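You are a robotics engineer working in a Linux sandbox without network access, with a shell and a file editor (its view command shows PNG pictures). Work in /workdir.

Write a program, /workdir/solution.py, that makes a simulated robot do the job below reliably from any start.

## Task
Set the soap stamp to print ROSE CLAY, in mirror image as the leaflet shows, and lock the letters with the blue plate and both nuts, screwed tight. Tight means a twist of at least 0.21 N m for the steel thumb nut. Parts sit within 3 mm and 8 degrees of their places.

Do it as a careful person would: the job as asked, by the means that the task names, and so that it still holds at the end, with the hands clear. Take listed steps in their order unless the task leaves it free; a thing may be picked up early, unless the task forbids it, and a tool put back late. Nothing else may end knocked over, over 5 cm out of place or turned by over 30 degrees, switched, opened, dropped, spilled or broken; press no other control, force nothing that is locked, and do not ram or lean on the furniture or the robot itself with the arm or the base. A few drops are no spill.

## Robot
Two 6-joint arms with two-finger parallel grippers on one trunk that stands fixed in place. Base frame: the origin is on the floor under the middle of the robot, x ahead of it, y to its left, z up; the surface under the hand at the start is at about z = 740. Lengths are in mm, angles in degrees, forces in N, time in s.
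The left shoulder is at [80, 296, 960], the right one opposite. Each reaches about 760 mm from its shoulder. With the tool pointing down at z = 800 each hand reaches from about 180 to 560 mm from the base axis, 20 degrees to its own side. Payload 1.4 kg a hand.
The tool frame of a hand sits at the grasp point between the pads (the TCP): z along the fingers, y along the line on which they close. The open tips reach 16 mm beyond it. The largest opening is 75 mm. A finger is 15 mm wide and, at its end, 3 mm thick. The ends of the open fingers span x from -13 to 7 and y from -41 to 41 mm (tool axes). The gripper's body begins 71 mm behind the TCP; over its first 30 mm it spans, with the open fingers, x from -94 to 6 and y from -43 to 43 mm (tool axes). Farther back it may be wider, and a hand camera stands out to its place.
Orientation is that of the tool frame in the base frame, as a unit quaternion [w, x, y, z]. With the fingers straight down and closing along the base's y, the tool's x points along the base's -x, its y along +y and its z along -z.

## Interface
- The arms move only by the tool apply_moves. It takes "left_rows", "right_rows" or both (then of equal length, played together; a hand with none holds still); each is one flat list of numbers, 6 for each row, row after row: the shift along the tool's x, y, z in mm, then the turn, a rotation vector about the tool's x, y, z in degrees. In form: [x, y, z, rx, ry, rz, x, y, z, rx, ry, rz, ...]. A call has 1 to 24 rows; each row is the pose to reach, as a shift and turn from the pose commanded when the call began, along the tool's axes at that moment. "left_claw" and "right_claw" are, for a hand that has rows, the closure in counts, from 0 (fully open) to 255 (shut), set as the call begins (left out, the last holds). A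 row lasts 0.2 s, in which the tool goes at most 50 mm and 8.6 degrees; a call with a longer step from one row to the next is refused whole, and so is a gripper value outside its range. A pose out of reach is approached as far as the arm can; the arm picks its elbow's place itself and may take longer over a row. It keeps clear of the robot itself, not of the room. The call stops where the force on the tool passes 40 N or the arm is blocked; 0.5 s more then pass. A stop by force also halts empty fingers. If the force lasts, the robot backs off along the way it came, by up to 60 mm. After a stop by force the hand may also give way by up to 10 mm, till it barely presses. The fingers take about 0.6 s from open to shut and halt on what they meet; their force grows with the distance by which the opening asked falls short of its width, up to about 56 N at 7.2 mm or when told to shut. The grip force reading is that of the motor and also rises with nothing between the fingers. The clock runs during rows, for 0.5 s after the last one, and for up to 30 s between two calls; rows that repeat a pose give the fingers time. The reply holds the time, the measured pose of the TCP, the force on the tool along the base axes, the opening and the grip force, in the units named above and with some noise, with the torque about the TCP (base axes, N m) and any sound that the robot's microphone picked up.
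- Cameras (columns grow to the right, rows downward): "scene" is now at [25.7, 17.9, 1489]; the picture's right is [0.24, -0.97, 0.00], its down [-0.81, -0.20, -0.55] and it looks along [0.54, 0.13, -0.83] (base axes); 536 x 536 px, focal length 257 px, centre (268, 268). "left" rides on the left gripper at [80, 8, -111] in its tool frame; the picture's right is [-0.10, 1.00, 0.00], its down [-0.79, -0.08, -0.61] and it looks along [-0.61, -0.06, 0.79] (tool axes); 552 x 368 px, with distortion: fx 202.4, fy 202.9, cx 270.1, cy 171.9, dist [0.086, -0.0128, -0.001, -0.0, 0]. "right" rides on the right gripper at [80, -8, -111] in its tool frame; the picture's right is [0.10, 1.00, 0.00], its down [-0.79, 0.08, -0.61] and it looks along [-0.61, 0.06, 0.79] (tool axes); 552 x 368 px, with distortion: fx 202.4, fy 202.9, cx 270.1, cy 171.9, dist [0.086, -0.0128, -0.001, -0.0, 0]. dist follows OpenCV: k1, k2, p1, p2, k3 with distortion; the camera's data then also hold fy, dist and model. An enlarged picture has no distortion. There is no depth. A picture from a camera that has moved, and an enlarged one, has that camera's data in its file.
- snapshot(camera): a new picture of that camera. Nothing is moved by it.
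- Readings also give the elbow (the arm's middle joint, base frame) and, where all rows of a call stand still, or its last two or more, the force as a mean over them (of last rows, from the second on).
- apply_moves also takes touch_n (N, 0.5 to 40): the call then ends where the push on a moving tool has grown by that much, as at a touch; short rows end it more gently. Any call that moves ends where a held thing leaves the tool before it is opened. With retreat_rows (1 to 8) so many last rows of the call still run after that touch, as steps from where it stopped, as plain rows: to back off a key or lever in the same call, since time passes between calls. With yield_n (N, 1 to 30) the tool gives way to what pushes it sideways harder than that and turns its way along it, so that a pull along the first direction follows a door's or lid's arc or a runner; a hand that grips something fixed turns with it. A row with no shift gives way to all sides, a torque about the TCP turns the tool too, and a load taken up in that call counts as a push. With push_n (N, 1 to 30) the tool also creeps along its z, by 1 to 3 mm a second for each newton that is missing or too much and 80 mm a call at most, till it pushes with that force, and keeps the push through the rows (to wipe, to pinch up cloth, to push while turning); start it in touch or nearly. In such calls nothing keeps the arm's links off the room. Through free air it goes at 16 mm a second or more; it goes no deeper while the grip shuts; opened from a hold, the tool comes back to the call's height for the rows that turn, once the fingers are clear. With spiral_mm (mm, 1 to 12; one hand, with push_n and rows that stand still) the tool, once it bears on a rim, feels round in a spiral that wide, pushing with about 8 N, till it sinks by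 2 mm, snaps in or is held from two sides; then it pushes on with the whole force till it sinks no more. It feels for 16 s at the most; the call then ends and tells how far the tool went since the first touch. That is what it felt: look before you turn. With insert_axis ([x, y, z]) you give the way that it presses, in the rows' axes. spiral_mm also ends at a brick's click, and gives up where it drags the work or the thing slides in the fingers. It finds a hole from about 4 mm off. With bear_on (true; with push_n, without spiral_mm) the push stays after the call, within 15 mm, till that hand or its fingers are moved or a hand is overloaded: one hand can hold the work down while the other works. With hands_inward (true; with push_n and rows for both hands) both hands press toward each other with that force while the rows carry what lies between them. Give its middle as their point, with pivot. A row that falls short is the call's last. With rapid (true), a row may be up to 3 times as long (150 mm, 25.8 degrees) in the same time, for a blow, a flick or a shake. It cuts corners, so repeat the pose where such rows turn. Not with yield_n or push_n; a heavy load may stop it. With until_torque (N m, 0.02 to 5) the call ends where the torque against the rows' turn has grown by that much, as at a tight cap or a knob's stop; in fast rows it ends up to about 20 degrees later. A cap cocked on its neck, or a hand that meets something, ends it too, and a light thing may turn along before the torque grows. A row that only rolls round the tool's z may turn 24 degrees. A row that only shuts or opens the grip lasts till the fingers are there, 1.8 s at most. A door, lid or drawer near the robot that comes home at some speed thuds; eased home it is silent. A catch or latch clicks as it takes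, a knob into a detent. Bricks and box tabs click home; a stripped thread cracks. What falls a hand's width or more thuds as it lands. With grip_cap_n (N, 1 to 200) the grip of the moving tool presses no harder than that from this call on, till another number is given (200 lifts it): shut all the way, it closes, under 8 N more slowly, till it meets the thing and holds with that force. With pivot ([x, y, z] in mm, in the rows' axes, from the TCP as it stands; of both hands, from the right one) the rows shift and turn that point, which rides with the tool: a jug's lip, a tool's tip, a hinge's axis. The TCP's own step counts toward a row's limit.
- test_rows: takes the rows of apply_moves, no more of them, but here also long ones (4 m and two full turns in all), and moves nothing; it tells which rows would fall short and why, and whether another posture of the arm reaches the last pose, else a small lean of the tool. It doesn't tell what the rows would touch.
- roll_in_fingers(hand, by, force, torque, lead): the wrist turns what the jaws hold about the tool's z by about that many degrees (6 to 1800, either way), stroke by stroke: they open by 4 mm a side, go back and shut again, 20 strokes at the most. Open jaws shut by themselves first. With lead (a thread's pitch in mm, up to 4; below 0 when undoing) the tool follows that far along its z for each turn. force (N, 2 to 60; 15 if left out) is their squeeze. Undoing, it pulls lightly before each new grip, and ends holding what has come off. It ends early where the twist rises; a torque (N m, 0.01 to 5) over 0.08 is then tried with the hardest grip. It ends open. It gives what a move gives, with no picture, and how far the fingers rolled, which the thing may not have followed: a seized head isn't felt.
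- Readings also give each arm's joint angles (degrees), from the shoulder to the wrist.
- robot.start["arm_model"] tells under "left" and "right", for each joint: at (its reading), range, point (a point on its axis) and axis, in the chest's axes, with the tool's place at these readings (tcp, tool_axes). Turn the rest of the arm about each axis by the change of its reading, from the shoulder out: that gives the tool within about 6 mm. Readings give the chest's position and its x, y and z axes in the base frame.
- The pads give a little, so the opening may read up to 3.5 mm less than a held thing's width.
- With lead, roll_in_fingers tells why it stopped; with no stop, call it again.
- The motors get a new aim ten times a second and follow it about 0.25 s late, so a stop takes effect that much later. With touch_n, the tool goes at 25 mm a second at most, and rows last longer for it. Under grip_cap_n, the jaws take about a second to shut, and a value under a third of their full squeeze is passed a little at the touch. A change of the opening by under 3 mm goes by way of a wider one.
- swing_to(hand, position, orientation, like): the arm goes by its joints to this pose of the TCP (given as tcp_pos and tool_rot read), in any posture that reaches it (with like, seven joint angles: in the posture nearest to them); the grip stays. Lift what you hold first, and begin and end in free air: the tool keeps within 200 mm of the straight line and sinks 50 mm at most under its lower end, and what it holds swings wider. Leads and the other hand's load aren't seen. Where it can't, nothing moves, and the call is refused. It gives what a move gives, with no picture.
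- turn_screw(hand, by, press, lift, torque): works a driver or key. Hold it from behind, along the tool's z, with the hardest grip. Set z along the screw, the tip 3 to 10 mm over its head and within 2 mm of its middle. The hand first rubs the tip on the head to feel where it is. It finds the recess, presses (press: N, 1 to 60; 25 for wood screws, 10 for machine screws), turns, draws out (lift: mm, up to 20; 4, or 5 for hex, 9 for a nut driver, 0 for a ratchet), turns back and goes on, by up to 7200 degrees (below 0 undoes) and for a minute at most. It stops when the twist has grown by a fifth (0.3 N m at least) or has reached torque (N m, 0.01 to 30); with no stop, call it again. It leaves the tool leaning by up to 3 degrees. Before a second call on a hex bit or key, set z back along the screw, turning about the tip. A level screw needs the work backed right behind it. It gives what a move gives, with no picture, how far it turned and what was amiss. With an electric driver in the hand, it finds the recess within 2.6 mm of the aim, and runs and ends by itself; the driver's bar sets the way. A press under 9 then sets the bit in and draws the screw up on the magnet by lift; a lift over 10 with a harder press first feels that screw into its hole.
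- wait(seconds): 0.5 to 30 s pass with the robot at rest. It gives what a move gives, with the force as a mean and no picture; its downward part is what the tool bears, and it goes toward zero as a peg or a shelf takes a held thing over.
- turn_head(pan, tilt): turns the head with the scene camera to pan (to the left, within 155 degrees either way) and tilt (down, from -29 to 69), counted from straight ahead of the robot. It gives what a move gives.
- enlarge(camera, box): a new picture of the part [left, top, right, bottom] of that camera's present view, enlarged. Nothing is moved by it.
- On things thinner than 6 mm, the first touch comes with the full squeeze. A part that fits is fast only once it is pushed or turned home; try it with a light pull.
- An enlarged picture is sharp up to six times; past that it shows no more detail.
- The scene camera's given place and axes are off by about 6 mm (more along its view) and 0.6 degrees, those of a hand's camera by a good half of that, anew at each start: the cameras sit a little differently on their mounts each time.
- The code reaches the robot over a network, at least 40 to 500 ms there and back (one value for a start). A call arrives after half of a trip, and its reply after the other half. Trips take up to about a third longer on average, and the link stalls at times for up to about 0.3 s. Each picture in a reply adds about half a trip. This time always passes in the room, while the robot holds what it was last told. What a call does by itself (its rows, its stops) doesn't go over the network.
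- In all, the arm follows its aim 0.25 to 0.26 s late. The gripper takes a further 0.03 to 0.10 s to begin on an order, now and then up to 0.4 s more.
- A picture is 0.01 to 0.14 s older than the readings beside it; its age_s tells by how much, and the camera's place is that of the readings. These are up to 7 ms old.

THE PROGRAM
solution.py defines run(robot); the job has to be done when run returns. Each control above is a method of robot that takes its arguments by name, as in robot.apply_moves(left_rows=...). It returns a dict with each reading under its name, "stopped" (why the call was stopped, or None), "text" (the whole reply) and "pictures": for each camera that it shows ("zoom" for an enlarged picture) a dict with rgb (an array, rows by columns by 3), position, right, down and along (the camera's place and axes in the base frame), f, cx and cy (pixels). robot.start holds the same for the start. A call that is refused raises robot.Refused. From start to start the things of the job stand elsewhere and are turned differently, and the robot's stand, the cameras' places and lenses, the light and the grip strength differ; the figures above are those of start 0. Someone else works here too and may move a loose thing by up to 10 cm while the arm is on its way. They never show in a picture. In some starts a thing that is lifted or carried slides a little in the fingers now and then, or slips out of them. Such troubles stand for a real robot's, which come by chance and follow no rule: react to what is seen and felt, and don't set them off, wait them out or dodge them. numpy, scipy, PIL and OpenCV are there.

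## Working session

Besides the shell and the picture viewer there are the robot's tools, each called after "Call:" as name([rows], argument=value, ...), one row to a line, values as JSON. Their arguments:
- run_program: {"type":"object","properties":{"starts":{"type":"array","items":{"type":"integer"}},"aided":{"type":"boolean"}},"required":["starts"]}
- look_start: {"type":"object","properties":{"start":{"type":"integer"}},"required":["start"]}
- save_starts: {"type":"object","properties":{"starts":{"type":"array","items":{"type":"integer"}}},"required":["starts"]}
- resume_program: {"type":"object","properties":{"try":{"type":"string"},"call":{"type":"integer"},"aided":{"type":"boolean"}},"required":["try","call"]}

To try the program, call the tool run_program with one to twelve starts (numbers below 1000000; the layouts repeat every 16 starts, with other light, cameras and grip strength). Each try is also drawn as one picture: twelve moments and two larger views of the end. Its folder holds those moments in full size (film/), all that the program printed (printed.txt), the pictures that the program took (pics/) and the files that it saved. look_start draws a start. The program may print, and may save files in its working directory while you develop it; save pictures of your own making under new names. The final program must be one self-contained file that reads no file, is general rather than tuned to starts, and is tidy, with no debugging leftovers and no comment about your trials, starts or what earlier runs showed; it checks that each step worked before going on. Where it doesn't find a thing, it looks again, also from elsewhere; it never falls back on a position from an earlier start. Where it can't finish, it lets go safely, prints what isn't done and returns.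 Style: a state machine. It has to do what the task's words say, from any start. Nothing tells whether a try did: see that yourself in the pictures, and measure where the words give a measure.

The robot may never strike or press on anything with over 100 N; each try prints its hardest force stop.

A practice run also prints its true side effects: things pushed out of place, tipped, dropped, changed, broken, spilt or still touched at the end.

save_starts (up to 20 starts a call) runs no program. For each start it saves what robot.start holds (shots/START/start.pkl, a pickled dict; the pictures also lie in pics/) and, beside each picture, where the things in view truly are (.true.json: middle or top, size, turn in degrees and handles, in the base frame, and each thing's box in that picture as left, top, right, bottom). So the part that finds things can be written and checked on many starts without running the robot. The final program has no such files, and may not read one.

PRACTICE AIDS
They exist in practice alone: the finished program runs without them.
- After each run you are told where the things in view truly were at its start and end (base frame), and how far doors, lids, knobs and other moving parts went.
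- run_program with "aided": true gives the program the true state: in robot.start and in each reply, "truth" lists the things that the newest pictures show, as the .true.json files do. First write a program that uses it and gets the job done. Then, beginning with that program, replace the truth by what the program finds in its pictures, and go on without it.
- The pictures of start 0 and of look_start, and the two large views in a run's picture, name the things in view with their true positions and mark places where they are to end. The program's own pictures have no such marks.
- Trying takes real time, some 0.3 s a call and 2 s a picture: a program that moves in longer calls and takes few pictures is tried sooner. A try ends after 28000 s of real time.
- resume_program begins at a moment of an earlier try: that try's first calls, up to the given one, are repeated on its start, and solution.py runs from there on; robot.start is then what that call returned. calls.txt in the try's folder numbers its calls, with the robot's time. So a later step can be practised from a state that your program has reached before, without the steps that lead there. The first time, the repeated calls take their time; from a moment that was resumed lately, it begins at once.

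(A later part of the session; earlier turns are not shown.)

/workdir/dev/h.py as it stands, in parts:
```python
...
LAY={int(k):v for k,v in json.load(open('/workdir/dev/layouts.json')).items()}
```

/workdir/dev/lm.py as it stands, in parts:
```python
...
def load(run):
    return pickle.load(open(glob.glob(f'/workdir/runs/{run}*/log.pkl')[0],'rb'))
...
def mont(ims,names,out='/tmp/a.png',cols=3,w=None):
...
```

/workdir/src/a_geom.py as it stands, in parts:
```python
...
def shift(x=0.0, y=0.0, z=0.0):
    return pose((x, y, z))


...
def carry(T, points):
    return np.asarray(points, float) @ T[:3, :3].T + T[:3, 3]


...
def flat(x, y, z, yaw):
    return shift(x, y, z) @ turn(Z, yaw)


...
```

```bash
cd /workdir; cat src/e_find.py; cat dev/devhead.py dev/exptools.py dev/mkexp.sh dev/h.py dev/lm.py; cat /tmp/s1.py
```

```text
# ---------------------------------------------------------------- letters

def bow(x, y, half_x, half_y, start, end):
    a = np.radians(np.linspace(start, end, 14))
    return list(zip(x + half_x * np.cos(a), y + half_y * np.sin(a)))


STEM = [(3.7, -4.6), (3.7, 4.6)]
STROKES = {  # as they look from above: mirrored
    'R': [STEM + bow(-1.2, 2.3, 2.5, 2.3, 90, 270) + [(3.7, 0)], [(0, 0), (-3.6, -4.6)]],
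    'O': [bow(0, 0, 3.7, 4.6, 0, 180) + bow(0, 0, 3.7, 4.6, 180, 360)],
    'S': [bow(0, 2.3, 3.7, 2.3, 150, -90) + bow(0, -2.3, 3.7, 2.3, 90, 330)],
    'E': [[(-3.5, -4.6)] + STEM + [(-3.5, 4.6)], [(3.7, 0), (-2, 0)]],
    'C': [bow(0, 0, 3.7, 4.6, -138, 138)],
    'L': [[(-3.5, -4.6)] + STEM],
    'A': [[(-3.7, -4.6), (0, 4.6), (3.7, -4.6)], [(-2.4, -1.5), (2.4, -1.5)]],
    'Y': [[(-3.7, 4.6), (0, 0), (3.7, 4.6)], [(0, 0), (0, -4.6)]],
    'K': [STEM, [(3.7, -.8), (-3.5, 4.6)], [(1.3, 1), (-3.5, -4.6)]],
    'T': [[(-3.7, 4.6), (3.7, 4.6)], [(0, 4.6), (0, -4.6)]]}


def read_letter(view, T):
    """How well each letter, at each quarter turn, matches the top of a block at this pose."""
    scale, level = 4, (BLOCK_TOP + LETTER_TOP) / 2
    x, y = np.meshgrid(*[(np.arange(57) - 28) / scale] * 2)
    seen = view.sample(view.project(carry(T, np.dstack([x, y, 0 * x + level])))).mean(2)
    seen = np.minimum(seen, np.percentile(seen[4:-4, 4:-4], 85))
    sight = (inv(T) @ view.camera)[:3, 3] - level * Z
    smear, blur = 0.85 * sight[:2] / max(sight[2], 0.4 * norm(sight)), max(0.8, 0.8 * scale * norm(sight) / view.f)
    scores = {}
    for (letter, strokes), quarter in itertools.product(STROKES.items(), range(4)):
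        drawn = np.zeros((49, 49), np.float32)
        for stroke, side in itertools.product(strokes, (-1, 0, 1)):
            points = np.array(stroke) @ turn(Z, 90 * quarter)[:2, :2].T + side * smear
            cv2.polylines(drawn, [(16 * (points * scale + 24)).round().astype(np.int32)], False, 1, 8, shift=4)
        drawn = cv2.GaussianBlur(drawn, (0, 0), blur)
        scores[letter, quarter] = float(cv2.matchTemplate(seen, drawn, cv2.TM_CCOEFF_NORMED).max())
    return scores


# ---------------------------------------------------------------- the table as a whole

AREA = np.array([[190.0, -450.0], [770.0, 620.0]])
FLAT = [8, 8, .3, .2, .2, 15]


def in_area(place):
    return bool(((place[:2] > AREA[0]) & (place[:2] < AREA[1])).all())


def overview(link):
    """One sharp picture of the table, put together from enlarged parts of the scene camera's view."""
    link('turn_head', pan=4, tilt=58)
    wide = link('snapshot', camera='scene')['pictures']['scene']
    f, low, size = 1400.0, np.array([-0.70, -0.26]), (1876, 924)

    def spread(picture, image):
        zoom = f / picture['f']
        offset = -low * f - 0.5 - zoom * (np.array([picture['cx'], picture['cy']]) - 0.5)
        return cv2.warpAffine(np.float32(image), np.c_[zoom * np.eye(2), offset], size)

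    whole = spread(wide, wide['rgb'])
    for v, u in itertools.product((-0.07, 0.21), (-0.51, -0.19, 0.13, 0.45)):
        box = np.array([u - .19, v - .19, u + .19, v + .19]) * wide['f'] + [wide['cx'], wide['cy']] * 2
        tile = link('enlarge', camera='scene', box=[int(b) for b in box.round()])['pictures']['zoom']
        rgb, share = spread(tile, tile['rgb']), np.zeros(tile['rgb'].shape[:2], np.float32)
        share[20:-20, 20:-20] = 1
        share = spread(tile, cv2.blur(share, (31, 31)))[..., None]
        inside = share[..., 0] > 0.99
        whole += share * (rgb * np.median((whole[inside][::9] + 1) / (rgb[inside][::9] + 1), 0) - whole)
    view = View(dict(rgb=whole, f=f, cx=-low[0] * f, cy=-low[1] * f), camera_pose(wide), 1.0)
    table = np.array([(x, y, TABLE) for x in range(280, 660, 10) for y in range(-300, 500, 10)])
    view.rgb /= np.median(view.sample(view.project(table)), 0)
    return view


def footprint(view, pixels, z):
    """The middle, length and heading of the smallest rectangle round these pixels, laid on this level."""
    middle, sides, angle = cv2.minAreaRect(np.float32(view.on_level(pixels, z)[:, :2]))
    return np.array(middle), max(sides), angle if sides[0] >= sides[1] else angle + 90


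def best_fit(view, shape, guesses, reach, spread, keep=2):
    """Search from these guesses, as far as the reach (pixels), and fit; the best fit."""
    view = view.around(np.vstack([carry(T, shape.at) for T in guesses]), reach + 25)
    found = search_edges(view, shape, guesses, reach, blur=max(1.0, min(3.0, reach / 20)))
    fits = [fit_edges([view], shape, T, spread, prior=resting(view, T, guess)) for _, T, guess in found[:keep]]
    return max(fits, key=lambda fit: fit.support, default=Fit(guesses[0], 0.0, 0, np.zeros((6, 6))))


def resting(view, T, like):
    """The pose moved along the line of sight until it is as high as the other one."""
    sight = T[:3, 3] - view.camera[:3, 3]
    return shift(*(sight * (like[2, 3] - T[2, 3]) / min(sight[2], -1.0))) @ T


def find_holder(view, guesses):
    guesses = [[T] for T in guesses]
    for pixels in blobs(view.coloured(RED), 150)[:6]:
        middle, length, heading = footprint(view, pixels, TABLE + HOLDER_TOP + 2)
        if 20 < length < 80 and in_area(middle):
            guesses += [[flat(*middle, TABLE, heading + half) @ shift(y=35)] for half in (0, 180)]
    fits = [best_fit(view, SHAPES[kind], g, 40, [8, 8, 10, .6, .6, 5]) for g in guesses for kind in ('holder', 'covered')]
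    return max(fits, key=lambda fit: fit.support, default=None)


def find_plate(view):
    fits = []
    for pixels in blobs(view.coloured(BLUE), 3000)[:4]:
        middle, length, heading = footprint(view, pixels, TABLE + REST_TOP + PLATE_TOP)
        if length > 120 and in_area(middle):
            guesses = [flat(*middle, TABLE + REST_TOP, heading + d) for d in (-4, 0, 4)]
            fits.append(best_fit(view, SHAPES['plate'], guesses, 30, [8, 8, 20, 2, 2, 5]))
    return max(fits, key=lambda fit: fit.support, default=None)


def find_blocks(view):
    """The poses of the blocks that stand on the table, with their letters' scores; they are then hidden."""
    found = []
    for _ in range(3):
        for pixels in blobs(view.coloured(BRASS), 200):
            middle = view.on_level(pixels, TABLE + 11).mean(0)
            if not in_area(middle) or len(pixels) > 9000:
                continue
            guesses = [flat(*middle[:2], TABLE, yaw) for yaw in range(0, 180, 15)]
            fit = best_fit(view, SHAPES['block'], guesses, 12 + len(pixels) / 100, FLAT, keep=3)
            scores = read_letter(view, fit.T)
            say('block', fit.T[:3, 3], fit.support, max(scores, key=scores.get), sorted(scores.values())[::-1][:3])  # DEV
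            if fit.support > 0.45 and max(scores.values()) > 0.6:
                found.append((fit.T, scores))
                view.hide(carry(fit.T, corners((-9, -10, 0), (9, 10, LETTER_TOP))))
    return found


def find_nuts(view):
    """Fits of what looks like a nut on the table, the best first."""
    x, y = np.meshgrid(*(np.arange(*ends) for ends in AREA.T), indexing='ij')
    at = view.project(np.dstack([x, y, 0 * x + TABLE + NUT_TOP]))
    plan = np.log(cv2.GaussianBlur(view.sample(at), (0, 0), 0.8) + 0.1)
    slopes, free = np.gradient(plan, axis=(0, 1)), view.shows(at)
    rings = np.zeros((2,) + x.shape, np.float32)
    for a in np.radians(np.arange(0, 360, 15)):
        across = free * norm(slopes[0] * np.cos(a) + slopes[1] * np.sin(a))
        for ring, radius in zip(rings, (13.7, 4.4)):
            ring += np.roll(across / (across + 0.12), [-round(radius * np.cos(a)), -round(radius * np.sin(a))], (0, 1))
    score, fits = rings.prod(0), []
    for _ in range(8):
        i, j = np.unravel_index(score.argmax(), score.shape)
        fit = fit_edges([view], SHAPES['nut'], shift(x[i, j], y[i, j], TABLE), [3, 3, .3, .2, .2, .01], reaches=(3, 2, 2))
        say('nut', fit.T[:3, 3], score[i, j] / 576, fit.support)  # DEV
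        fits.append((score[i, j] * fit.support, fit))
        score[np.hypot(x - x[i, j], y - y[i, j]) < 20] = 0
    return [fit for _, fit in sorted(fits, key=lambda f: -f[0])]
import pickle, traceback, time as _time
LOG=[]; START=[]
np.set_printoptions(precision=2,suppress=True,linewidth=250)
def say(*a): print(len(LOG),*[round(float(x),2) if isinstance(x,(float,np.floating)) else x for x in a])
def trace(arm,r):
    k=LOG[-1][1]; h=arm.name
    e=arm.reading; opt={a:b for a,b in k.items() if 'rows' not in a}
    extra={a:b for a,b in r.items() if a not in arm.link.robot.start and 'stopped' not in a and a not in ('truth',) and 'mean force' not in a and 'joints allow' not in a}
    say(f"  {r['clock']:.1f}s {h[0]} n{len(k.get(h+'_rows',[]))//6}",opt,arm.tool[:3,3].round(1),'err',(e[:3,3]-arm.aim[:3,3]).round(1),twist(e@inv(arm.aim))[3:].round(1),'F',np.round(r.get(h+'_mean force',r[h+'_ft_force']),1),'op',r[h+'_opening'],(r['stopped'] or '')[:90],str(extra or '')[:160])
def dump():
    for _,_,r in LOG+[(0,0,START[0])]:
        for p in r.get('pictures',{}).values():
            if 'rgb' in p: p['jpg']=cv2.imencode('.jpg',np.ascontiguousarray(p.pop('rgb')),[cv2.IMWRITE_JPEG_QUALITY,97,cv2.IMWRITE_JPEG_SAMPLING_FACTOR,cv2.IMWRITE_JPEG_SAMPLING_FACTOR_444])[1].tobytes()
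    pickle.dump(LOG,open('log.pkl','wb')); pickle.dump(START[0],open('start.pkl','wb')); print('\n'*3000)

def tr(link,name,k=0):
    for _,_,r in LOG[::-1]+[(0,0,link.robot.start)]:
        ts=[t for t in r.get('truth',[]) if t['name']==name]
        if ts: return ts[k]
def trT(link,name,k=0):
    t=tr(link,name,k); return flat(*t['centre'][:2],t['foot_top_z'][0],t['yaw'])
BOX={'covered':corners((-92,-38,10),(92,38,29)),'holder':corners((-92,-38,10),(92,38,26)),'block':corners((-9,-9,0),(9,9,31)),'plate':corners((-88,-29,0),(88,29,6)),'nut':corners((-15,-15,0),(15,15,18))}
def see(arm,kind,T,learn=True,wide=25,hide=(),pts=None):
    v=arm.look(carry(T,BOX[kind] if pts is None else pts),wide if kind in('block','nut') else 5); S=SHAPES[kind]
    for h in hide: v.hide(h)
    ray=unit(T[:3,3]-v.camera[:3,3])
    g=search_edges(v,S,[shift(*(ray*d))@T@turn(Z,a) for a in (-3,0,3) for d in (-8,0,8)],wide*v.f/202,2.5)
    f=fit_edges([v],S,g[0][1],[15]*3+[4]*3); say('see',kind,f.support,f.count,twist(inv(T)@f.T))
    rel=inv(arm.tool)@f.T
    if learn: arm.learn(f,T,[.7,.7,.5,.2,.2,.3 if kind!='nut' else 99]); say('   error',arm.errors.at(arm.reading))
    f.rel=rel
    return f,v
def held(arm,kind,G):
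    T=arm.tool@G; v=arm.look(carry(T,BOX[kind]),3); S=SHAPES[kind]
    g=search_edges(v,S,[T],25,2.); f=fit_edges([v],S,g[0][1],[5]*3+[3]*3); say('held',kind,f.support,f.count,twist(inv(T)@f.T))
    return inv(arm.tool)@f.T
def settle(arm,T,n=2,tol=1.0,gain=.8):
    want=arm.reading_for(T)
    for i in range(n):
        d=want[:3,3]-arm.reading[:3,3]
        if norm(d)<tol: break
        A=pose(arm.aim[:3,3]+gain*d,want[:3,:3]); arm.play(arm.line(arm.aim,A)+[A])
def both(arm,H,G,hide=()):
    B=arm.tool@G
    v=arm.look(np.vstack([carry(H,corners((-45,-38,24),(45,38,26))),carry(B,BOX['block'])]),3)
    g=search_edges(v,SHAPES['block'],[B],10,1.5); fb=fit_edges([v],SHAPES['block'],g[0][1],[2,1,2,1,2,1],prior=B)
    v.hide(carry(fb.T,corners((-7,-9,0),(7,9,31))))
    for h in hide: v.hide(h)
    g=search_edges(v,SHAPES['holder'],[H],30,2); fh=fit_edges([v],SHAPES['holder'],g[0][1],[15]*3+[4]*3)
    rel=inv(fh.T)@fb.T; G2=inv(arm.tool)@fb.T
    arm.learn(fh,H,[.3,.3,.3,.2,.2,.2])
    say('both',fb.support,fh.support,'G',twist(inv(G)@G2))
    return rel,G2,fh,fb
def run(robot):
    link=Link(robot)
    try: exp(link,Arm(link,'left'),Arm(link,'right'))
    except Exception: traceback.print_exc(file=__import__('sys').stdout)
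    finally: dump()
cd /workdir; cat src/a_*.py dev/devhead.py src/[b-d]_*.py dev/exptools.py dev/exp.py > solution.py
import sys,glob,os
sys.path.insert(0,'/workdir/dev')
from lm import *
LOG=[];START=[]
def say(*a): print(*[round(float(x),2) if isinstance(x,(float,np.floating)) else np.round(x,2) if isinstance(x,list) else x for x in a])
def trace(*a): pass
for f in sorted(glob.glob('/workdir/src/[a-y]_*.py')): exec(compile(open(f).read(),f,'exec'))
np.set_printoptions(precision=2,suppress=True,linewidth=200)
def camT(p): 
    M=np.c_[p['right'],p['down'],p['along']]; u,_,v=np.linalg.svd(M); return pose(p['position'],u@v)
def mkview(p,white=(130,120,95)): return View(p,camT(p),np.array(white,np.float32))
def draw(p,view,fit,k=2,crop=None,shape=None):
    im=cv2.resize(np.ascontiguousarray(p['rgb']),None,fx=k,fy=k,interpolation=cv2.INTER_CUBIC)
    im=(255*(im/255.)**.75).astype(np.uint8); im[cv2.resize(view.free,None,fx=k,fy=k)==0]//=2
    pts=[]
    for v,index,at,normal,offset,strength in fit.notes:
        if v is not view: continue
        for a,n,o,s in zip(at,normal,offset,strength):
            c=(0,255,0) if abs(o)<1.5 and s>.04 else (255,0,255)
            cv2.circle(im,tuple(((a+.5)*k*16-8).astype(int)),16,c,-1,cv2.LINE_AA,4); pts.append(a*k)
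    if crop and pts:
        pts=np.array(pts); lo=np.maximum(pts.min(0)-crop,0).astype(int); hi=(pts.max(0)+crop).astype(int); im=im[lo[1]:hi[1],lo[0]:hi[0]]
    return im
def truth(L,i,name):
    for j in range(i-1,-1,-1):
        for t in L[j][2].get('truth',[]):
            if t['name']==name: return t
def state(L,i):
    for j in range(i-1,-1,-1):
        if 'clock' in L[j][2]: return L[j][2]
def toolT(r,h):
    q=r[h+'_tool_rot']; return pose(r[h+'_tcp_pos'],Rotation.from_quat([*q[1:],q[0]]).as_matrix())
def resid(fits,shape):
    out={}
    for f in fits:
        for v,index,at,normal,offset,strength in f.notes:
            mm=((v.project(carry(f.T,shape.at[index]+shape.inward[index]))-v.project(carry(f.T,shape.at[index])))*normal).sum(1)
            for t,o,s,m in zip(shape.tag[index],offset,strength,mm):
                if s>.03 and m>.3: out.setdefault(t,[]).append(o/m)
    return {int(t):(round(float(np.median(v)),2),round(float(np.std(v)),2),len(v)) for t,v in sorted(out.items())}

def replay(L,i0):
    it=iter(range(i0,len(L)+1))
    def link(c,**k):
        if c=='turn_head' : return {}
        while True:
            i=next(it)
            if L[i-1][0]==c: break
        r=L[i-1][2]
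        return {**r,'pictures':{n:pic(L,i) for n in r.get('pictures',{})}}
    return link
import json
LAY={int(k):v for k,v in json.load(open('/workdir/dev/layouts.json')).items()}
import sys,pickle,glob,numpy as np
from PIL import Image, ImageDraw
def load(run):
    return pickle.load(open(glob.glob(f'/workdir/runs/{run}*/log.pkl')[0],'rb'))
def pic(L,i):
    import cv2
    p=list(L[i-1][2]['pictures'].values())[0]
    return p if 'rgb' in p else {**p,'rgb':cv2.imdecode(np.frombuffer(p['jpg'],np.uint8),1)}
def mont(ims,names,out='/tmp/a.png',cols=3,w=None):
    ims=[Image.fromarray(np.asarray(i).astype(np.uint8)).convert('RGB') for i in ims]
    if w: ims=[i.resize((w,int(i.height*w/i.width)),Image.LANCZOS) for i in ims]
    W=max(i.width for i in ims);H=max(i.height for i in ims)
    cols=min(cols,len(ims));rows=(len(ims)+cols-1)//cols
    M=Image.new('RGB',(W*cols,H*rows))
    for k,i in enumerate(ims):
        ImageDraw.Draw(i).text((2,2),str(names[k]),fill=(255,0,255))
        M.paste(i,((k%cols)*W,(k//cols)*H))
    M.save(out)
if __name__=='__main__':
    L=load(sys.argv[1]); idx=[int(x) for x in sys.argv[4:]]
    mont([pic(L,i)['rgb'] for i in idx],idx,cols=int(sys.argv[2]),w=int(sys.argv[3]) or None)
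import sys,time; sys.path.insert(0,'dev')
from h import *
import h
for s in [int(a) for a in sys.argv[1:]]:
    L=pickle.load(open(f'runs/008_start{s}/log.pkl','rb'))
    t0=time.time(); v=overview(replay(L,4)); print('---',s,time.time()-t0)
    tr={t['name']:t for t in LAY[s]}
    f=find_holder(v,[]); print('holder',f.support,twist(f.T),tr['stamp holder']['centre'],tr['stamp holder']['yaw'],time.time()-t0)
    v.hide(carry(f.T,corners((-92,-38,0),(92,38,37))))
    f=find_plate(v); print('plate',f.support,twist(f.T),tr['keeper plate']['centre'],tr['keeper plate']['yaw'],time.time()-t0)
    v.hide(carry(f.T,corners((-88,-36,-16),(88,36,6))))
    bl=find_blocks(v); print(time.time()-t0)
    for T,sc in bl:
        l,q=max(sc,key=sc.get); t=tr.get(f'letter {l.lower()} block')
        if t: print('   ',l,(T[:2,3]-t['centre'][:2]).round(1),round(wrap(yaw_of(T)+90*q-t['yaw'],180 if l in 'OS' else 360),1),end=';')
    print()
    find_nuts(v); print([t['centre'] for t in LAY[s] if 'nut' in t['name']],time.time()-t0)
```

View /workdir/start0/pics/000_scene.png

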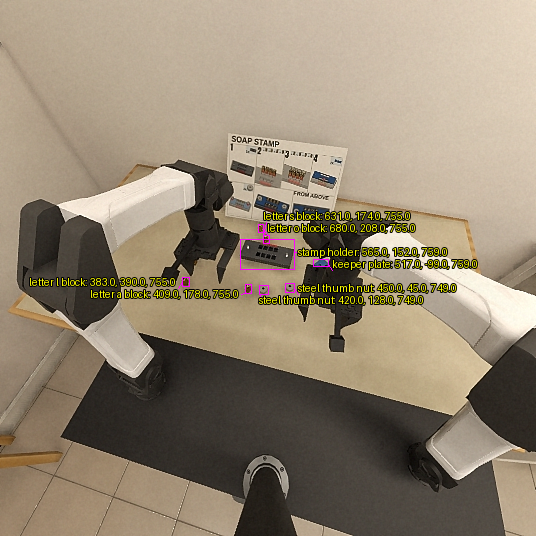

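```bash
cd /workdir; python3 /tmp/s1.py 8 11 13 14 2>&1 | cut -c1-260 | grep -v '^block' ; nproc; free -g
```

```text
--- 8 0.4426593780517578
holder 0.985049312896574 [ 452.84 -112.05  733.41   -0.12    0.11   65.36] [449.0, -121.0, 759.0] 65.0 0.863978385925293
plate 0.9857592335236924 [ 587.67 -190.38  746.36    0.05    0.28   88.46] [581.0, -199.0, 759.0] -92.0 0.9627277851104736
2.261322259902954
    C [-5.   6.9] -0.7;    K [-4.4  6.4] 4.5;    S [-1.9  7.9] 0.1;    R [-6.4  8.9] -2.8;    T [-5.4  7.9] 3.8;    L [-0.3  7.2] 1.1;    O [-3.   7.5] 1.7;    A [-3.2  9. ] -1.2;
nut [ 486.94 -331.39  739.99] 0.4 0.94
nut [560.37 -51.18 739.99] 0.36 0.93
nut [764.73 -98.   740.  ] 0.23 0.61
nut [758.01 -76.96 739.99] 0.2 0.51
nut [ 748.93 -110.46  740.  ] 0.15 0.45
nut [ 466.05 -314.77  739.99] 0.13 0.41
nut [752.47 -25.58 739.99] 0.12 0.35
nut [ 758.06 -156.77  740.01] 0.11 0.46
[[485.0, -343.0, 749.0], [562.0, -61.0, 749.0]] 2.881465196609497
--- 11 0.40724802017211914
holder 0.9797451020332805 [506.94  87.85 746.44   0.01   0.02  -4.55] [503.0, 94.0, 759.0] -4.0 0.588186502456665
plate 0.9330288488417864 [ 603.18 -224.82  759.61   -0.01    0.7   104.23] [599.0, -217.0, 759.0] -75.0 0.6895976066589355
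2.024022340774536
    K [ 9.5 -3.7] -0.1;    A [ 7.3 -5.8] -0.3;    C [ 9.2 -7.9] -1.6;    Y [ 7.8 -6.6] -0.3;    E [ 6.7 -6.9] -1.7;    T [10.7 -4.8] -0.5;    R [10.4 -4.1] -0.4;    S [ 5.9 -6.8] -1.3;    L [ 7.5 -3.3] -0.4;
nut [ 476.32 -274.69  740.  ] 0.4 0.91
nut [610.78 -46.87 740.  ] 0.33 0.92
nut [ 457.03 -256.96  740.  ] 0.11 0.42
nut [ 720.96 -178.54  739.99] 0.11 0.45
nut [738.41 124.52 740.01] 0.11 0.42
nut [ 722.33 -141.92  740.  ] 0.11 0.44
nut [727.84  41.78 739.99] 0.11 0.42
nut [732.67 -45.15 740.01] 0.11 0.43
[[602.0, -39.0, 749.0], [471.0, -266.0, 749.0]] 2.614988088607788
--- 13 0.41903185844421387
holder 0.9863034327302063 [ 321.47 -114.87  726.37    0.16    0.03  171.44] [322.0, -101.0, 759.0] 172.0 0.8923447132110596
plate 0.9866737859057528 [572.15  -4.14 741.4    0.41   0.9   98.12] [573.0, 10.0, 759.0] -82.0 1.1286463737487793
2.489875555038452
    K [ -8.9 -20.8] 4.9;    L [ -9.7 -19.2] 0.7;    T [-11.9 -21.3] 4.3;    Y [-14.3 -21.7] -4.3;    E [-11.5 -20.1] -5.4;    O [-12.3 -15. ] -3.7;    A [-10.7 -21.8] 0.5;    C [ -8.7 -15.9] 3.3;    R [ -8.2 -16. ] -0.7;    S [ -8.8 -14.4] -1.0;
nut [407.65  29.9  739.99] 0.51 0.99
nut [741.66 -22.75 739.99] 0.44 0.8
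nut [ 745.67 -135.4   740.01] 0.44 0.76
nut [457.73 190.64 739.99] 0.42 0.98
nut [750.75  86.76 740.  ] 0.4 0.74
nut [722.46 -92.11 739.99] 0.36 0.67
nut [737.1   67.53 740.  ] 0.35 0.77
nut [723.25 -70.23 740.  ] 0.35 0.55
[[416.0, 44.0, 749.0], [467.0, 209.0, 749.0]] 3.124607801437378
--- 14 0.42856454849243164
holder 0.985993325211513 [455.41  50.14 743.57  -0.07   0.03  90.44] [457.0, 39.0, 759.0] 90.0 0.7506084442138672
plate 0.8520581535995007 [ 551.45 -184.54  753.37    0.14   -0.99  116.21] [545.0, -194.0, 759.0] -65.0 0.8600847721099854
2.245072841644287
    K [-3.2 13.3] 2.8;    O [ 1.6 13.4] 1.0;    E [ 1.4 14.3] 1.2;    T [-2.  15.4] 2.0;    A [-2.4 11.9] 1.5;    R [-0.4 12.7] 1.8;    Y [-0.8  9.3] 0.6;    S [ 3.  12.9] 1.5;    C [ 2.6 14.8] 0.3;    L [-1.5 12.7] 1.6;
nut [ 648.54 -109.47  740.  ] 0.58 0.97
nut [ 366.38 -215.2   739.99] 0.54 0.95
nut [717.78  65.46 740.  ] 0.2 0.48
nut [716.4  131.01 740.  ] 0.17 0.52
nut [715.74 -44.03 739.99] 0.16 0.57
nut [624.54 -96.95 739.99] 0.16 0.47
nut [717.2  260.24 740.  ] 0.15 0.63
nut [ 715.59 -101.86  740.  ] 0.13 0.59
[[644.0, -122.0, 749.0], [363.0, -223.0, 749.0]] 2.785554885864258
2
               total        used        free      shared  buff/cache   available
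Mem:               3           0           3           0           0           3
Swap:              0           0           0
```

```bash
cd /workdir; for r in 013 014 015; do echo == $r; grep -v '^$' runs/${r}_start7/printed.txt | wc -l; done; grep -v '^$' runs/014_start7/printed.txt | tail -22 | cut -c1-230; grep -v '^$' runs/015_start7/printed.txt | tail -22 | cut -c1-230; python3 /tmp/s1.py 8 11 | grep '^block' | cut -c1-120
```

```text
== 013
73
== 014
207
== 015
37
81    nut [  1.32  -0.62  -4.08  -0.47   0.62 160.24] torque [-0.05, -0.19, 0.11] grip 16.9 5]
82   187.7s l n13 {'rapid': True, 'left_claw': 102} [284.3  78.2 790.8] err [-2.5 -1.2  1.3] [-0.1  0.3 -0.2] F [ 1.2  0.2 -1.6] op 45.1  
82    nut [-2.05  2.   -6.5   0.27  0.24 -0.25] torque [0.0, 0.03, 0.02] grip 0.1 5]
83   192.6s l n15 {'rapid': True, 'grip_cap_n': 15, 'until_torque': 0.3, 'left_claw': 255} [286.5  77.4 792.4] err [0.8 0.5 3.8] [ 0.1 -0.4  0.4] F [1.  0.1 1.4] op 28.7  
83    nut [  0.77  -0.66  -4.9   -0.33   0.53 160.4 ] torque [-0.18, -0.09, 0.05] grip 15.5 5]
84 see covered 0.68 168 [-0.   -0.57  1.24 -0.95 -0.24 -0.49]
84    innovation [ 0.91  0.19 -0.95 -0.2   0.96  0.49]
84    error [ 4.71  1.9   2.37  1.67 -3.55 -2.13]
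84 nut on stud [  0.83  -0.77  -5.08  -0.19   0.36 160.48]
84 [([289.0, 150.0, 766.0], -92.0, 0), ([287.0, 77.0, 778.0], 77.0, 0), ([538.0, 142.0, 749.0], 102.0, 0)]
85   196.5s l n13 {'rapid': True, 'left_claw': 102} [284.9  77.8 790.7] err [-1.8 -1.6  1.9] [-0.3  0.4 -0.2] F [ 1.5 -1.4 -2.2] op 44.7  
85    nut [-2.29  1.29 -6.62  0.27  0.39 -0.24] torque [0.03, 0.02, -0.02] grip 0.1 5]
86   201.7s l n15 {'rapid': True, 'grip_cap_n': 15, 'until_torque': 0.3, 'left_claw': 255} [287.8  58.2 791.4] err [  4.5 -17.4   6.1] [-1.2  2.7 43.2] F [-4.6  4.2  0.7] op 14.3 stopped in row 13 (left hand): the held thing left 
86    nut [ -18.3    -7.81   -6.     -5.37   -1.1  -156.82] torque [-0.04, -0.09, 0.01] grip 0.0 5]
stopped in row 13 (left hand): the held thing left the tool; the commanded pose is now the measured one
87 see covered 0.82 129 [-0.11 -0.06 -0.3   0.88  0.05  0.05]
87    innovation [-0.93  0.09  0.24  0.02 -0.88 -0.05]
87    error [ 2.09  0.67 -0.14  1.8  -3.88 -2.12]
87 nut on stud [ -18.32   -7.65   -5.93   -5.32   -1.23 -156.82]
87 [([289.0, 150.0, 766.0], -92.0, 0), ([287.0, 77.0, 778.0], 46.0, 0), ([538.0, 142.0, 749.0], 102.0, 0)]
88   203.5s l n3 {'left_claw': 102} [287.4  58.9 791.3] err [-0.2  0.6 -0.2] [ 0.2  0.1 -0. ] F [ 0.8 -1.5 -0.6] op 45.4  
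89   204.9s l n3 {} [286.6  61.  838.9] err [-0.9  2.2 -2.4] [ 1.   0.4 -0.1] F [ 0.9 -0.2 -0.8] op 45.4  
11    torque [0.28, -0.08, 0.5] grip 56.7 J6 54.9 
12 [([289.0, 149.0, 759.0], 88.0, 0), ([287.0, 77.0, 778.0], 35.0, 0), ([538.0, 142.0, 749.0], 102.0, 0)]
13   207.2s l n3 {} [286.1  74.7 794.1] err [-0.6  0.3 -0.3] [0.1 0.5 4.5] F [-1.8 -0.3  0.1] op 27.7  
13    torque [0.21, 0.13, 0.53] grip 56.7 J6 53.6 
14 [([289.0, 149.0, 759.0], 88.0, 0), ([287.0, 77.0, 778.0], 33.0, 0), ([538.0, 142.0, 749.0], 102.0, 0)]
15   208.8s l n3 {} [286.1  74.7 794.1] err [-0.6  0.3 -0.3] [0.2 0.5 4.9] F [-2.5  1.4  0.4] op 27.7  
15    torque [0.16, -0.04, 0.59] grip 56.4 J6 52.1 
16 [([289.0, 149.0, 759.0], 88.0, 0), ([287.0, 77.0, 778.0], 32.0, 0), ([538.0, 142.0, 749.0], 102.0, 0)]
17   210.4s l n3 {} [285.9  74.6 794.1] err [-0.8  0.2 -0.3] [0.2 0.6 4.8] F [-2.5  2.5  0. ] op 27.7  
17    torque [-0.03, -0.08, 0.67] grip 57.1 J6 50.2 
18 [([289.0, 149.0, 759.0], 88.0, 0), ([287.0, 77.0, 778.0], 30.0, 0), ([538.0, 142.0, 749.0], 102.0, 0)]
19   211.9s l n3 {} [285.9  74.6 794.1] err [-0.8  0.2 -0.3] [0.2 0.7 5.6] F [-2.4  1.6 -0.4] op 27.7  
19    torque [0.21, 0.04, 0.7] grip 56.8 J6 49.1 
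20 [([289.0, 149.0, 759.0], 88.0, 0), ([287.0, 77.0, 778.0], 29.0, 0), ([538.0, 142.0, 749.0], 102.0, 0)]
21   213.5s l n3 {} [286.1  74.4 794. ] err [-0.6  0.  -0.4] [0.1 0.9 5.8] F [-2.3 -0.5  0.3] op 27.7  
21    torque [0.39, -0.02, 0.75] grip 57.1 J6 47.4 
22 [([289.0, 149.0, 759.0], 88.0, 0), ([287.0, 77.0, 778.0], 27.0, 0), ([538.0, 142.0, 749.0], 102.0, 0)]
23   215.1s l n3 {} [286.1  74.4 794. ] err [-0.6  0.  -0.4] [0.1 0.8 6.1] F [-2.1  1.4  0.4] op 27.7  
23    torque [0.11, 0.1, 0.81] grip 56.8 J6 45.7 
24 [([289.0, 149.0, 759.0], 88.0, 0), ([287.0, 77.0, 778.0], 26.0, 0), ([538.0, 142.0, 749.0], 102.0, 0)]
25   216.8s l n3 {'left_claw': 102} [286.   75.  794.6] err [-0.7  0.6  0.2] [-0.2  0.6  1.1] F [-1.   1.4 -0.1] op 44.7  
26 [([289.0, 149.0, 759.0], 88.0, 0), ([287.0, 77.0, 778.0], 26.0, 0), ([538.0, 142.0, 749.0], 102.0, 0)]
block [532.03 311.86 739.99] 0.96 ('C', 0) [0.88 0.7  0.7 ]
block [463.56 301.41 739.99] 0.95 ('K', 2) [0.87 0.6  0.59]
block [470.1  126.87 739.99] 0.97 ('S', 0) [0.91 0.91 0.65]
block [690.63 315.9  739.99] 0.92 ('R', 2) [0.79 0.5  0.47]
block [592.59 302.92 739.99] 0.9 ('T', 2) [0.94 0.76 0.57]
block [592.89 148.23 739.99] 0.98 ('Y', 2) [0.88 0.77 0.74]
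block [347.75  42.16 739.99] 0.97 ('L', 0) [0.98 0.59 0.52]
block [436.01 170.46 739.99] 0.89 ('O', 0) [0.93 0.93 0.81]
block [546.77 131.95 739.99] 0.91 ('A', 0) [0.93 0.9  0.66]
block [602.79 203.81 740.  ] 0.81 ('E', 2) [0.93 0.7  0.7 ]
block [477.52 241.34 740.  ] 0.95 ('K', 2) [0.94 0.65 0.61]
block [499.34 -15.83 740.  ] 0.99 ('A', 2) [0.95 0.83 0.62]
block [692.22  -4.89 740.  ] 0.94 ('C', 2) [0.92 0.73 0.73]
block [519.79 -64.58 740.  ] 0.97 ('Y', 0) [0.92 0.85 0.66]
block [479.74 -60.85 740.  ] 0.97 ('E', 2) [0.94 0.64 0.64]
block [608.72 240.2  740.  ] 0.91 ('T', 2) [0.96 0.76 0.55]
block [533.44 285.9  740.  ] 0.92 ('R', 2) [0.94 0.67 0.57]
block [419.86 -97.84 740.  ] 0.89 ('S', 0) [0.94 0.94 0.71]
block [363.55 179.68 740.  ] 0.98 ('L', 2) [0.96 0.63 0.59]
block [688.31 -53.44 740.  ] 0.83 ('O', 0) [0.92 0.92 0.82]
```

```bash
cd /workdir; cat > dev/plan_view.py <<'E'
import sys; sys.path.insert(0,'/workdir/dev')
from h import *
K=0.42
def px(p): p=np.asarray(p,float); return np.stack([(620-p[...,1])*K,(780-p[...,0])*K],-1)
def canvas(title):
    im=np.full((int(620*K),int(1080*K),3),255,np.uint8)
    for s in (1,-1):
        for r,c in ((495,(0,170,0)),(600,(210,210,210))): cv2.circle(im,tuple(px((60,300*s)).astype(int)),int(r*K),c,1,cv2.LINE_AA)
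    cv2.putText(im,str(title),(3,14),0,.5,(0,0,0)); cv2.rectangle(im,(0,0),im.shape[1::-1],(0,0,0)); return im
def rect(im,T,hx,hy,c,th=1): cv2.polylines(im,[px(carry(T,[(hx,hy,0),(-hx,hy,0),(-hx,-hy,0),(hx,-hy,0)])).round().astype(np.int32)],True,c,th,cv2.LINE_AA)
def label(im,T,t,c): cv2.putText(im,t,tuple((px(T[:3,3])+(4,0)).astype(int)),0,.4,c)
if __name__=='__main__':
    ims=[]
    for s in range(16):
        im=canvas(s)
        for t in LAY[s]:
            T=flat(*t['centre'],t['yaw']); n=t['name']
            if 'holder' in n: rect(im,T,92,38,(0,0,0)); rect(im,T@shift(y=-35),30,3,(255,0,0))
            elif 'keeper' in n: rect(im,T,88,29,(0,0,255))
            elif 'nut' in n: cv2.circle(im,tuple(px(T[:3,3]).astype(int)),6,(100,100,100),1)
            elif 'letter' in n: l=n.split()[1].upper(); c=(255,0,0) if l in 'KT' else (170,120,0); rect(im,T,7,9,c); label(im,T,l,c)
        ims.append(im)
    mont(ims,['']*16,cols=4)
E
python3 dev/plan_view.py; python3 -c "
import json;L=json.load(open('dev/layouts.json'));print(sorted({t['name'] for v in L.values() for t in v}))"
```

```text
['keeper plate', 'letter a block', 'letter c block', 'letter e block', 'letter k block', 'letter l block', 'letter o block', 'letter r block', 'letter s block', 'letter t block', 'letter y block', 'plate rest', 'stamp holder', 'steel thumb nut']
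```

View /tmp/a.png

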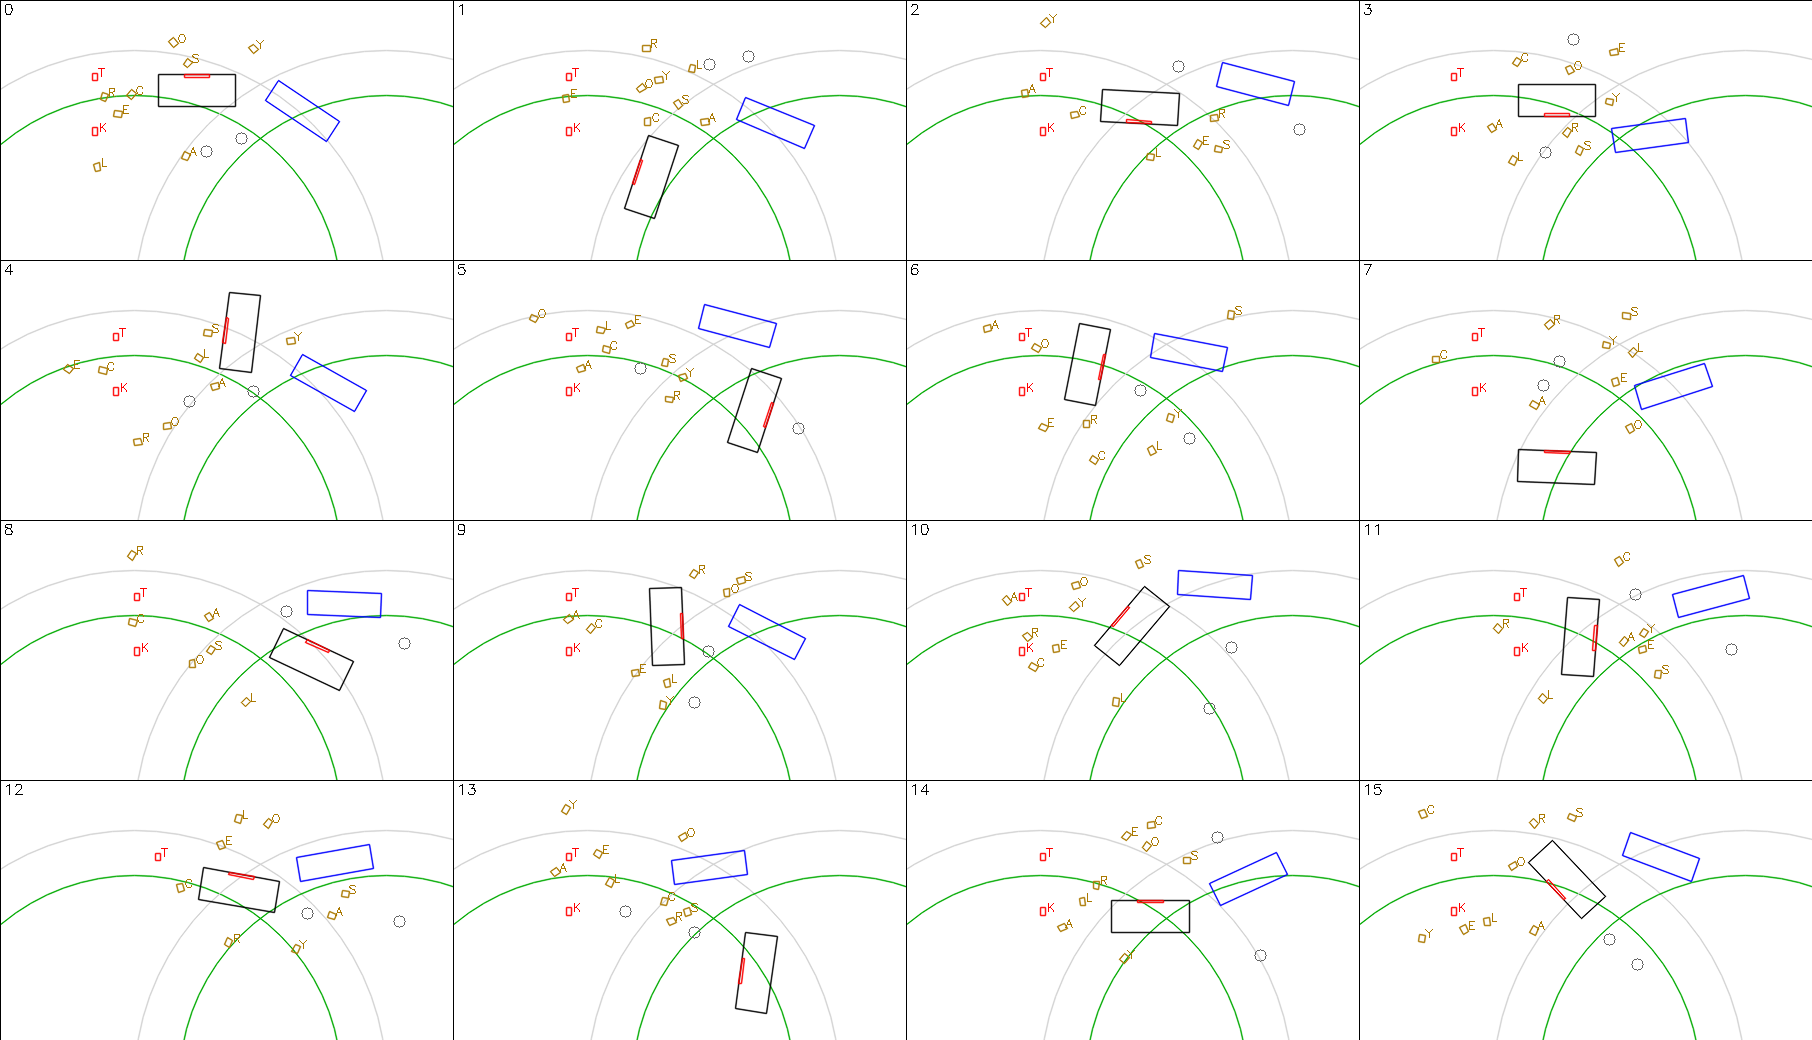

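```bash
cd /workdir; grep -v '^$' runs/013_start7/printed.txt | head -24 | cut -c1-200; grep -v '^$' runs/014_start7/printed.txt | head -22 | cut -c1-200
```

```text
3   38.5s r n22 {} [ 251.4 -479.1  959.2] err [ 1.4  0.9 -0.8] [ 0.2 -0.3 -0.2] F [ 2.2 -2.3  1.2] op 70.4  
4 fingers left [-3.58 -0.87  4.14  0.01 -0.   -0.01] 1.0
6   42.8s l n15 {'left_claw': 85} [478.4 176.2 804.1] err [-2.6 -3.8  3.1] [-0.5  0.1 -0.3] F [0.4 0.2 1.3] op 50.0  
7 see nut 0.98 60 [ 0.07 -3.46 -2.12 -2.91  0.12  3.  ]
7    innovation [-0.27  0.28  1.98  2.69 -1.11 -3.  ]
7    error [ 0.32  1.09  2.01  1.57 -0.67 -0.03]
8   44.5s l n3 {} [478.1 175.9 779.6] err [-2.9 -4.1  3.6] [-0.1 -0.2 -0.2] F [-1.1 -0.1  0.9] op 50.0  
9 see nut 0.98 60 [-0.03  1.6   0.24 -1.54  0.12 -3.  ]
9    innovation [-0.63 -2.66 -0.43  1.41 -0.64  3.  ]
9    error [-0.37 -0.81  1.58  2.87 -1.24 -0.01]
10   46.6s l n5 {} [479.1 176.1 765.6] err [-1.9 -3.9  4.6] [-0.2 -0.1 -0.1] F [-1.8  0.   1.1] op 50.0  
11   47.7s l n2 {} [479.6 180.  761. ] err [-3.  -3.2  3.7] [-0.1  0.2 -0.1] F [-0.9 -0.8  0.7] op 50.0  
12   48.8s l n2 {} [481.7 180.4 759.6] err [-2.  -2.8  2.3] [-0.1  0.2 -0.2] F [-2.6 -0.1  0.1] op 50.0  
13 see nut 0.96 60 [ 0.27 -0.16  0.48 -0.19  0.15 -3.  ]
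13    innovation [-0.3   0.22 -0.47  0.13 -0.21  3.  ]
13    error [-0.62 -0.85  1.17  2.96 -1.29 -0.36]
14   50.6s l n3 {'left_claw': 255} [482.  180.3 759.3] err [-1.5 -2.9  2.3] [-0.4 -0.  -0.3] F [ 4.  -1.3  0.3] op 28.2  
15   52.3s l n5 {} [477.7 180.1 817.7] err [-3.3  0.1 -3.3] [-0.2  0.5 -0.4] F [-0.6  0.  -0.9] op 28.2  
16 held nut 0.95 51 [-0.23  0.44  0.21  0.01  0.15 -0.  ]
16 G [-0.4  -0.21  2.1   0.01  0.17 -2.8 ]
17   55.7s l n12 {} [285.5  78.2 816.9] err [-1.4  0.1  1.1] [-0.5  0.1 -0.1] F [ 0.5 -0.1  0.8] op 28.2  
18 see plate 0.68 92 [-2.9   0.94 -3.36 -2.84 -0.57  1.98]
18    innovation [ 1.54  3.41  4.03 -0.47  2.85 -1.98]
18    error [ 0.34  2.19  1.83  2.25 -1.94 -2.36]
3   38.5s r n22 {} [ 251.7 -479.3  958.8] err [ 1.7  0.7 -1.2] [ 0.2 -0.1 -0.2] F [ 1.6 -1.5  0.7] op 70.4  
4 fingers left [-3.68 -1.04  4.24  0.01 -0.   -0.01] 1.0
6   42.8s l n15 {'left_claw': 85} [478.6 176.8 804.2] err [-2.4 -3.2  3.2] [-0.5 -0.1 -0.3] F [ 2.5 -0.9  0.8] op 50.0  
7 see nut 0.98 60 [ 0.18 -2.83 -2.09 -2.89  0.01 -0.  ]
7    innovation [-0.35 -0.43  1.96  2.72 -1.    0.  ]
7    error [ 0.02  0.56  2.    1.56 -0.59 -0.04]
8   44.7s l n3 {} [477.6 176.3 779.5] err [-3.4 -3.7  3.6] [-0.   0.3 -0.3] F [-1.4 -0.3  0.7] op 50.0  
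9 see nut 0.98 60 [-0.11  0.96  0.56 -1.55  0.14 -0.  ]
9    innovation [-0.67 -1.89 -0.73  1.41 -0.66  0.  ]
9    error [-0.47 -0.9   1.39  2.72 -1.13 -0.17]
10   46.9s l n5 {} [479.1 176.2 765.3] err [-1.9 -3.8  4.3] [-0.  -0.2 -0.3] F [ 0.  -0.8  1.5] op 50.0  
11   47.9s l n2 {} [479.5 180.2 760.5] err [-3.  -2.8  3. ] [ 0.   0.1 -0.3] F [-3.8  0.   0. ] op 50.0  
12   49.0s l n2 {} [482.  179.7 760.6] err [-1.7 -3.1  2.7] [-0.  -0.1 -0.3] F [-2.3  0.1  0.5] op 50.0  
13 see nut 0.98 60 [-0.18 -0.2   0.03 -0.36  0.23 -3.  ]
13    innovation [ 0.12  0.09 -0.02  0.26 -0.34  3.  ]
13    error [-0.47 -0.98  1.31  2.83 -1.16 -0.16]
14   50.9s l n3 {'left_claw': 255} [482.4 179.5 760.7] err [-1.3 -3.3  2.8] [-0.3  0.2 -0.3] F [ 0.5 -0.4  0.5] op 28.1  
15   52.6s l n5 {} [477.6 179.9 817.5] err [-3.4 -0.1 -3.5] [-0.1  0.6 -0.5] F [ 0.1 -0.1 -1.3] op 28.1  
16 held nut 0.95 49 [-0.09  0.07  0.24  0.43  0.18 -0.  ]
16 G [-1.34 -0.21  0.65  0.04  0.51 -2.67]
16 [-160, -155, -150, -145, -140, -135, -130, -125, -120, -115, -110, -105, -100, -95, -90, -85, -80, -75, -70, -65, -60, -55, -50, -45, -40, -35, -30, -25, -20, -15, -10, -5, 0, 5, 10, 15, 20, 25, 30
17   57.4s l n18 {} [283.3  78.3 819.6] err [-3.4 -1.1  2.2] [-0.   0.2 -0.4] F [0.4 0.6 0.6] op 28.1  
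```

```bash
cd /workdir; grep -v '^$' runs/012_start7/printed.txt | tail -24 | cut -c1-220; python3 -c "
import json;L=json.load(open('dev/layouts.json'));print([t for t in L['0'] if t['name'] in('plate rest','stamp holder')])"
```

```text
55 [{'name': 'steel thumb nut', 'centre': [481.0, 180.0, 749.0], 'size': [29.0, 29.0, 18.0], 'yaw': -28.0, 'tilt': 0, 'foot_top_z': [740.0, 758.0]}, {'name': 'steel thumb nut', 'centre': [538.0, 142.0, 749.0], 'size': [2
head pan, tilt: [-0.1, 61.5]
fingers rolled: 0.0
strokes: 0
stopped: the jaws are shut, and hold nothing [-0.19, 0.07, 0.04]
56 tool [358.05 255.22 945.52] [10.4 14.9 95.9 67.7 91.  -2.5] 60.4
57 see plate 0.75 147 [ 0.17 -0.63  0.03 -0.07 -0.08 -0.05]
57    innovation [ 0.31 -0.04  0.2   0.08 -0.07  0.05]
57    error [ 1.64  4.83  2.75  2.74 -1.84 -1.86]
58 held nut 0.04 60 [-1.88 -2.4  -1.44  0.15  0.06  0.  ]
58 nut on stud [ 53.82 101.     7.34   2.96  -1.57   7.51]
59 [{'name': 'steel thumb nut', 'centre': [481.0, 180.0, 749.0], 'size': [29.0, 29.0, 18.0], 'yaw': -28.0, 'tilt': 0, 'foot_top_z': [740.0, 758.0]}, {'name': 'steel thumb nut', 'centre': [538.0, 142.0, 749.0], 'size': [2
head pan, tilt: [-0.1, 61.5]
fingers rolled: 0.0
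strokes: 0
stopped: the jaws are shut, and hold nothing [-0.22, 0.11, 0.07]
60 tool [358.13 255.32 945.54] [10.4 14.9 95.9 67.7 91.  -2.5] 63.7
61 see plate 0.78 150 [ 0.19 -0.2   0.07 -0.11 -0.03  0.09]
61    innovation [ 0.02 -0.    0.1   0.02 -0.11 -0.09]
61    error [ 1.66  4.83  2.75  2.74 -1.85 -1.87]
62 held nut 0.05 60 [-0.88  0.71 -0.36  0.05 -0.14 -0.  ]
62 nut on stud [ 54.56 104.44   8.6    2.87  -1.79   7.61]
63 [{'name': 'steel thumb nut', 'centre': [481.0, 180.0, 749.0], 'size': [29.0, 29.0, 18.0], 'yaw': -28.0, 'tilt': 0, 'foot_top_z': [740.0, 758.0]}, {'name': 'steel thumb nut', 'centre': [538.0, 142.0, 749.0], 'size': [2
64   66.0s l n3 {} [350.1 249.3 994.5] err [-8.1 -6.2 -0.8] [-1.4  2.1 -0.4] F [-5.6  2.  -3.7] op 0.0  
[{'name': 'stamp holder', 'centre': [565.0, 152.0, 759.0], 'size': [184.0, 76.0, 37.0], 'yaw': 90.0, 'tilt': 0, 'foot_top_z': [740.0, 777.0], 'box': [217, 191, 286, 229]}, {'name': 'plate rest', 'centre': [517.0, -99.0, 748.0], 'size': [112.0, 72.0, 16.0], 'yaw': -124.0, 'tilt': 0, 'foot_top_z': [740.0, 756.0], 'box': [88, 183, 156, 212]}]
```

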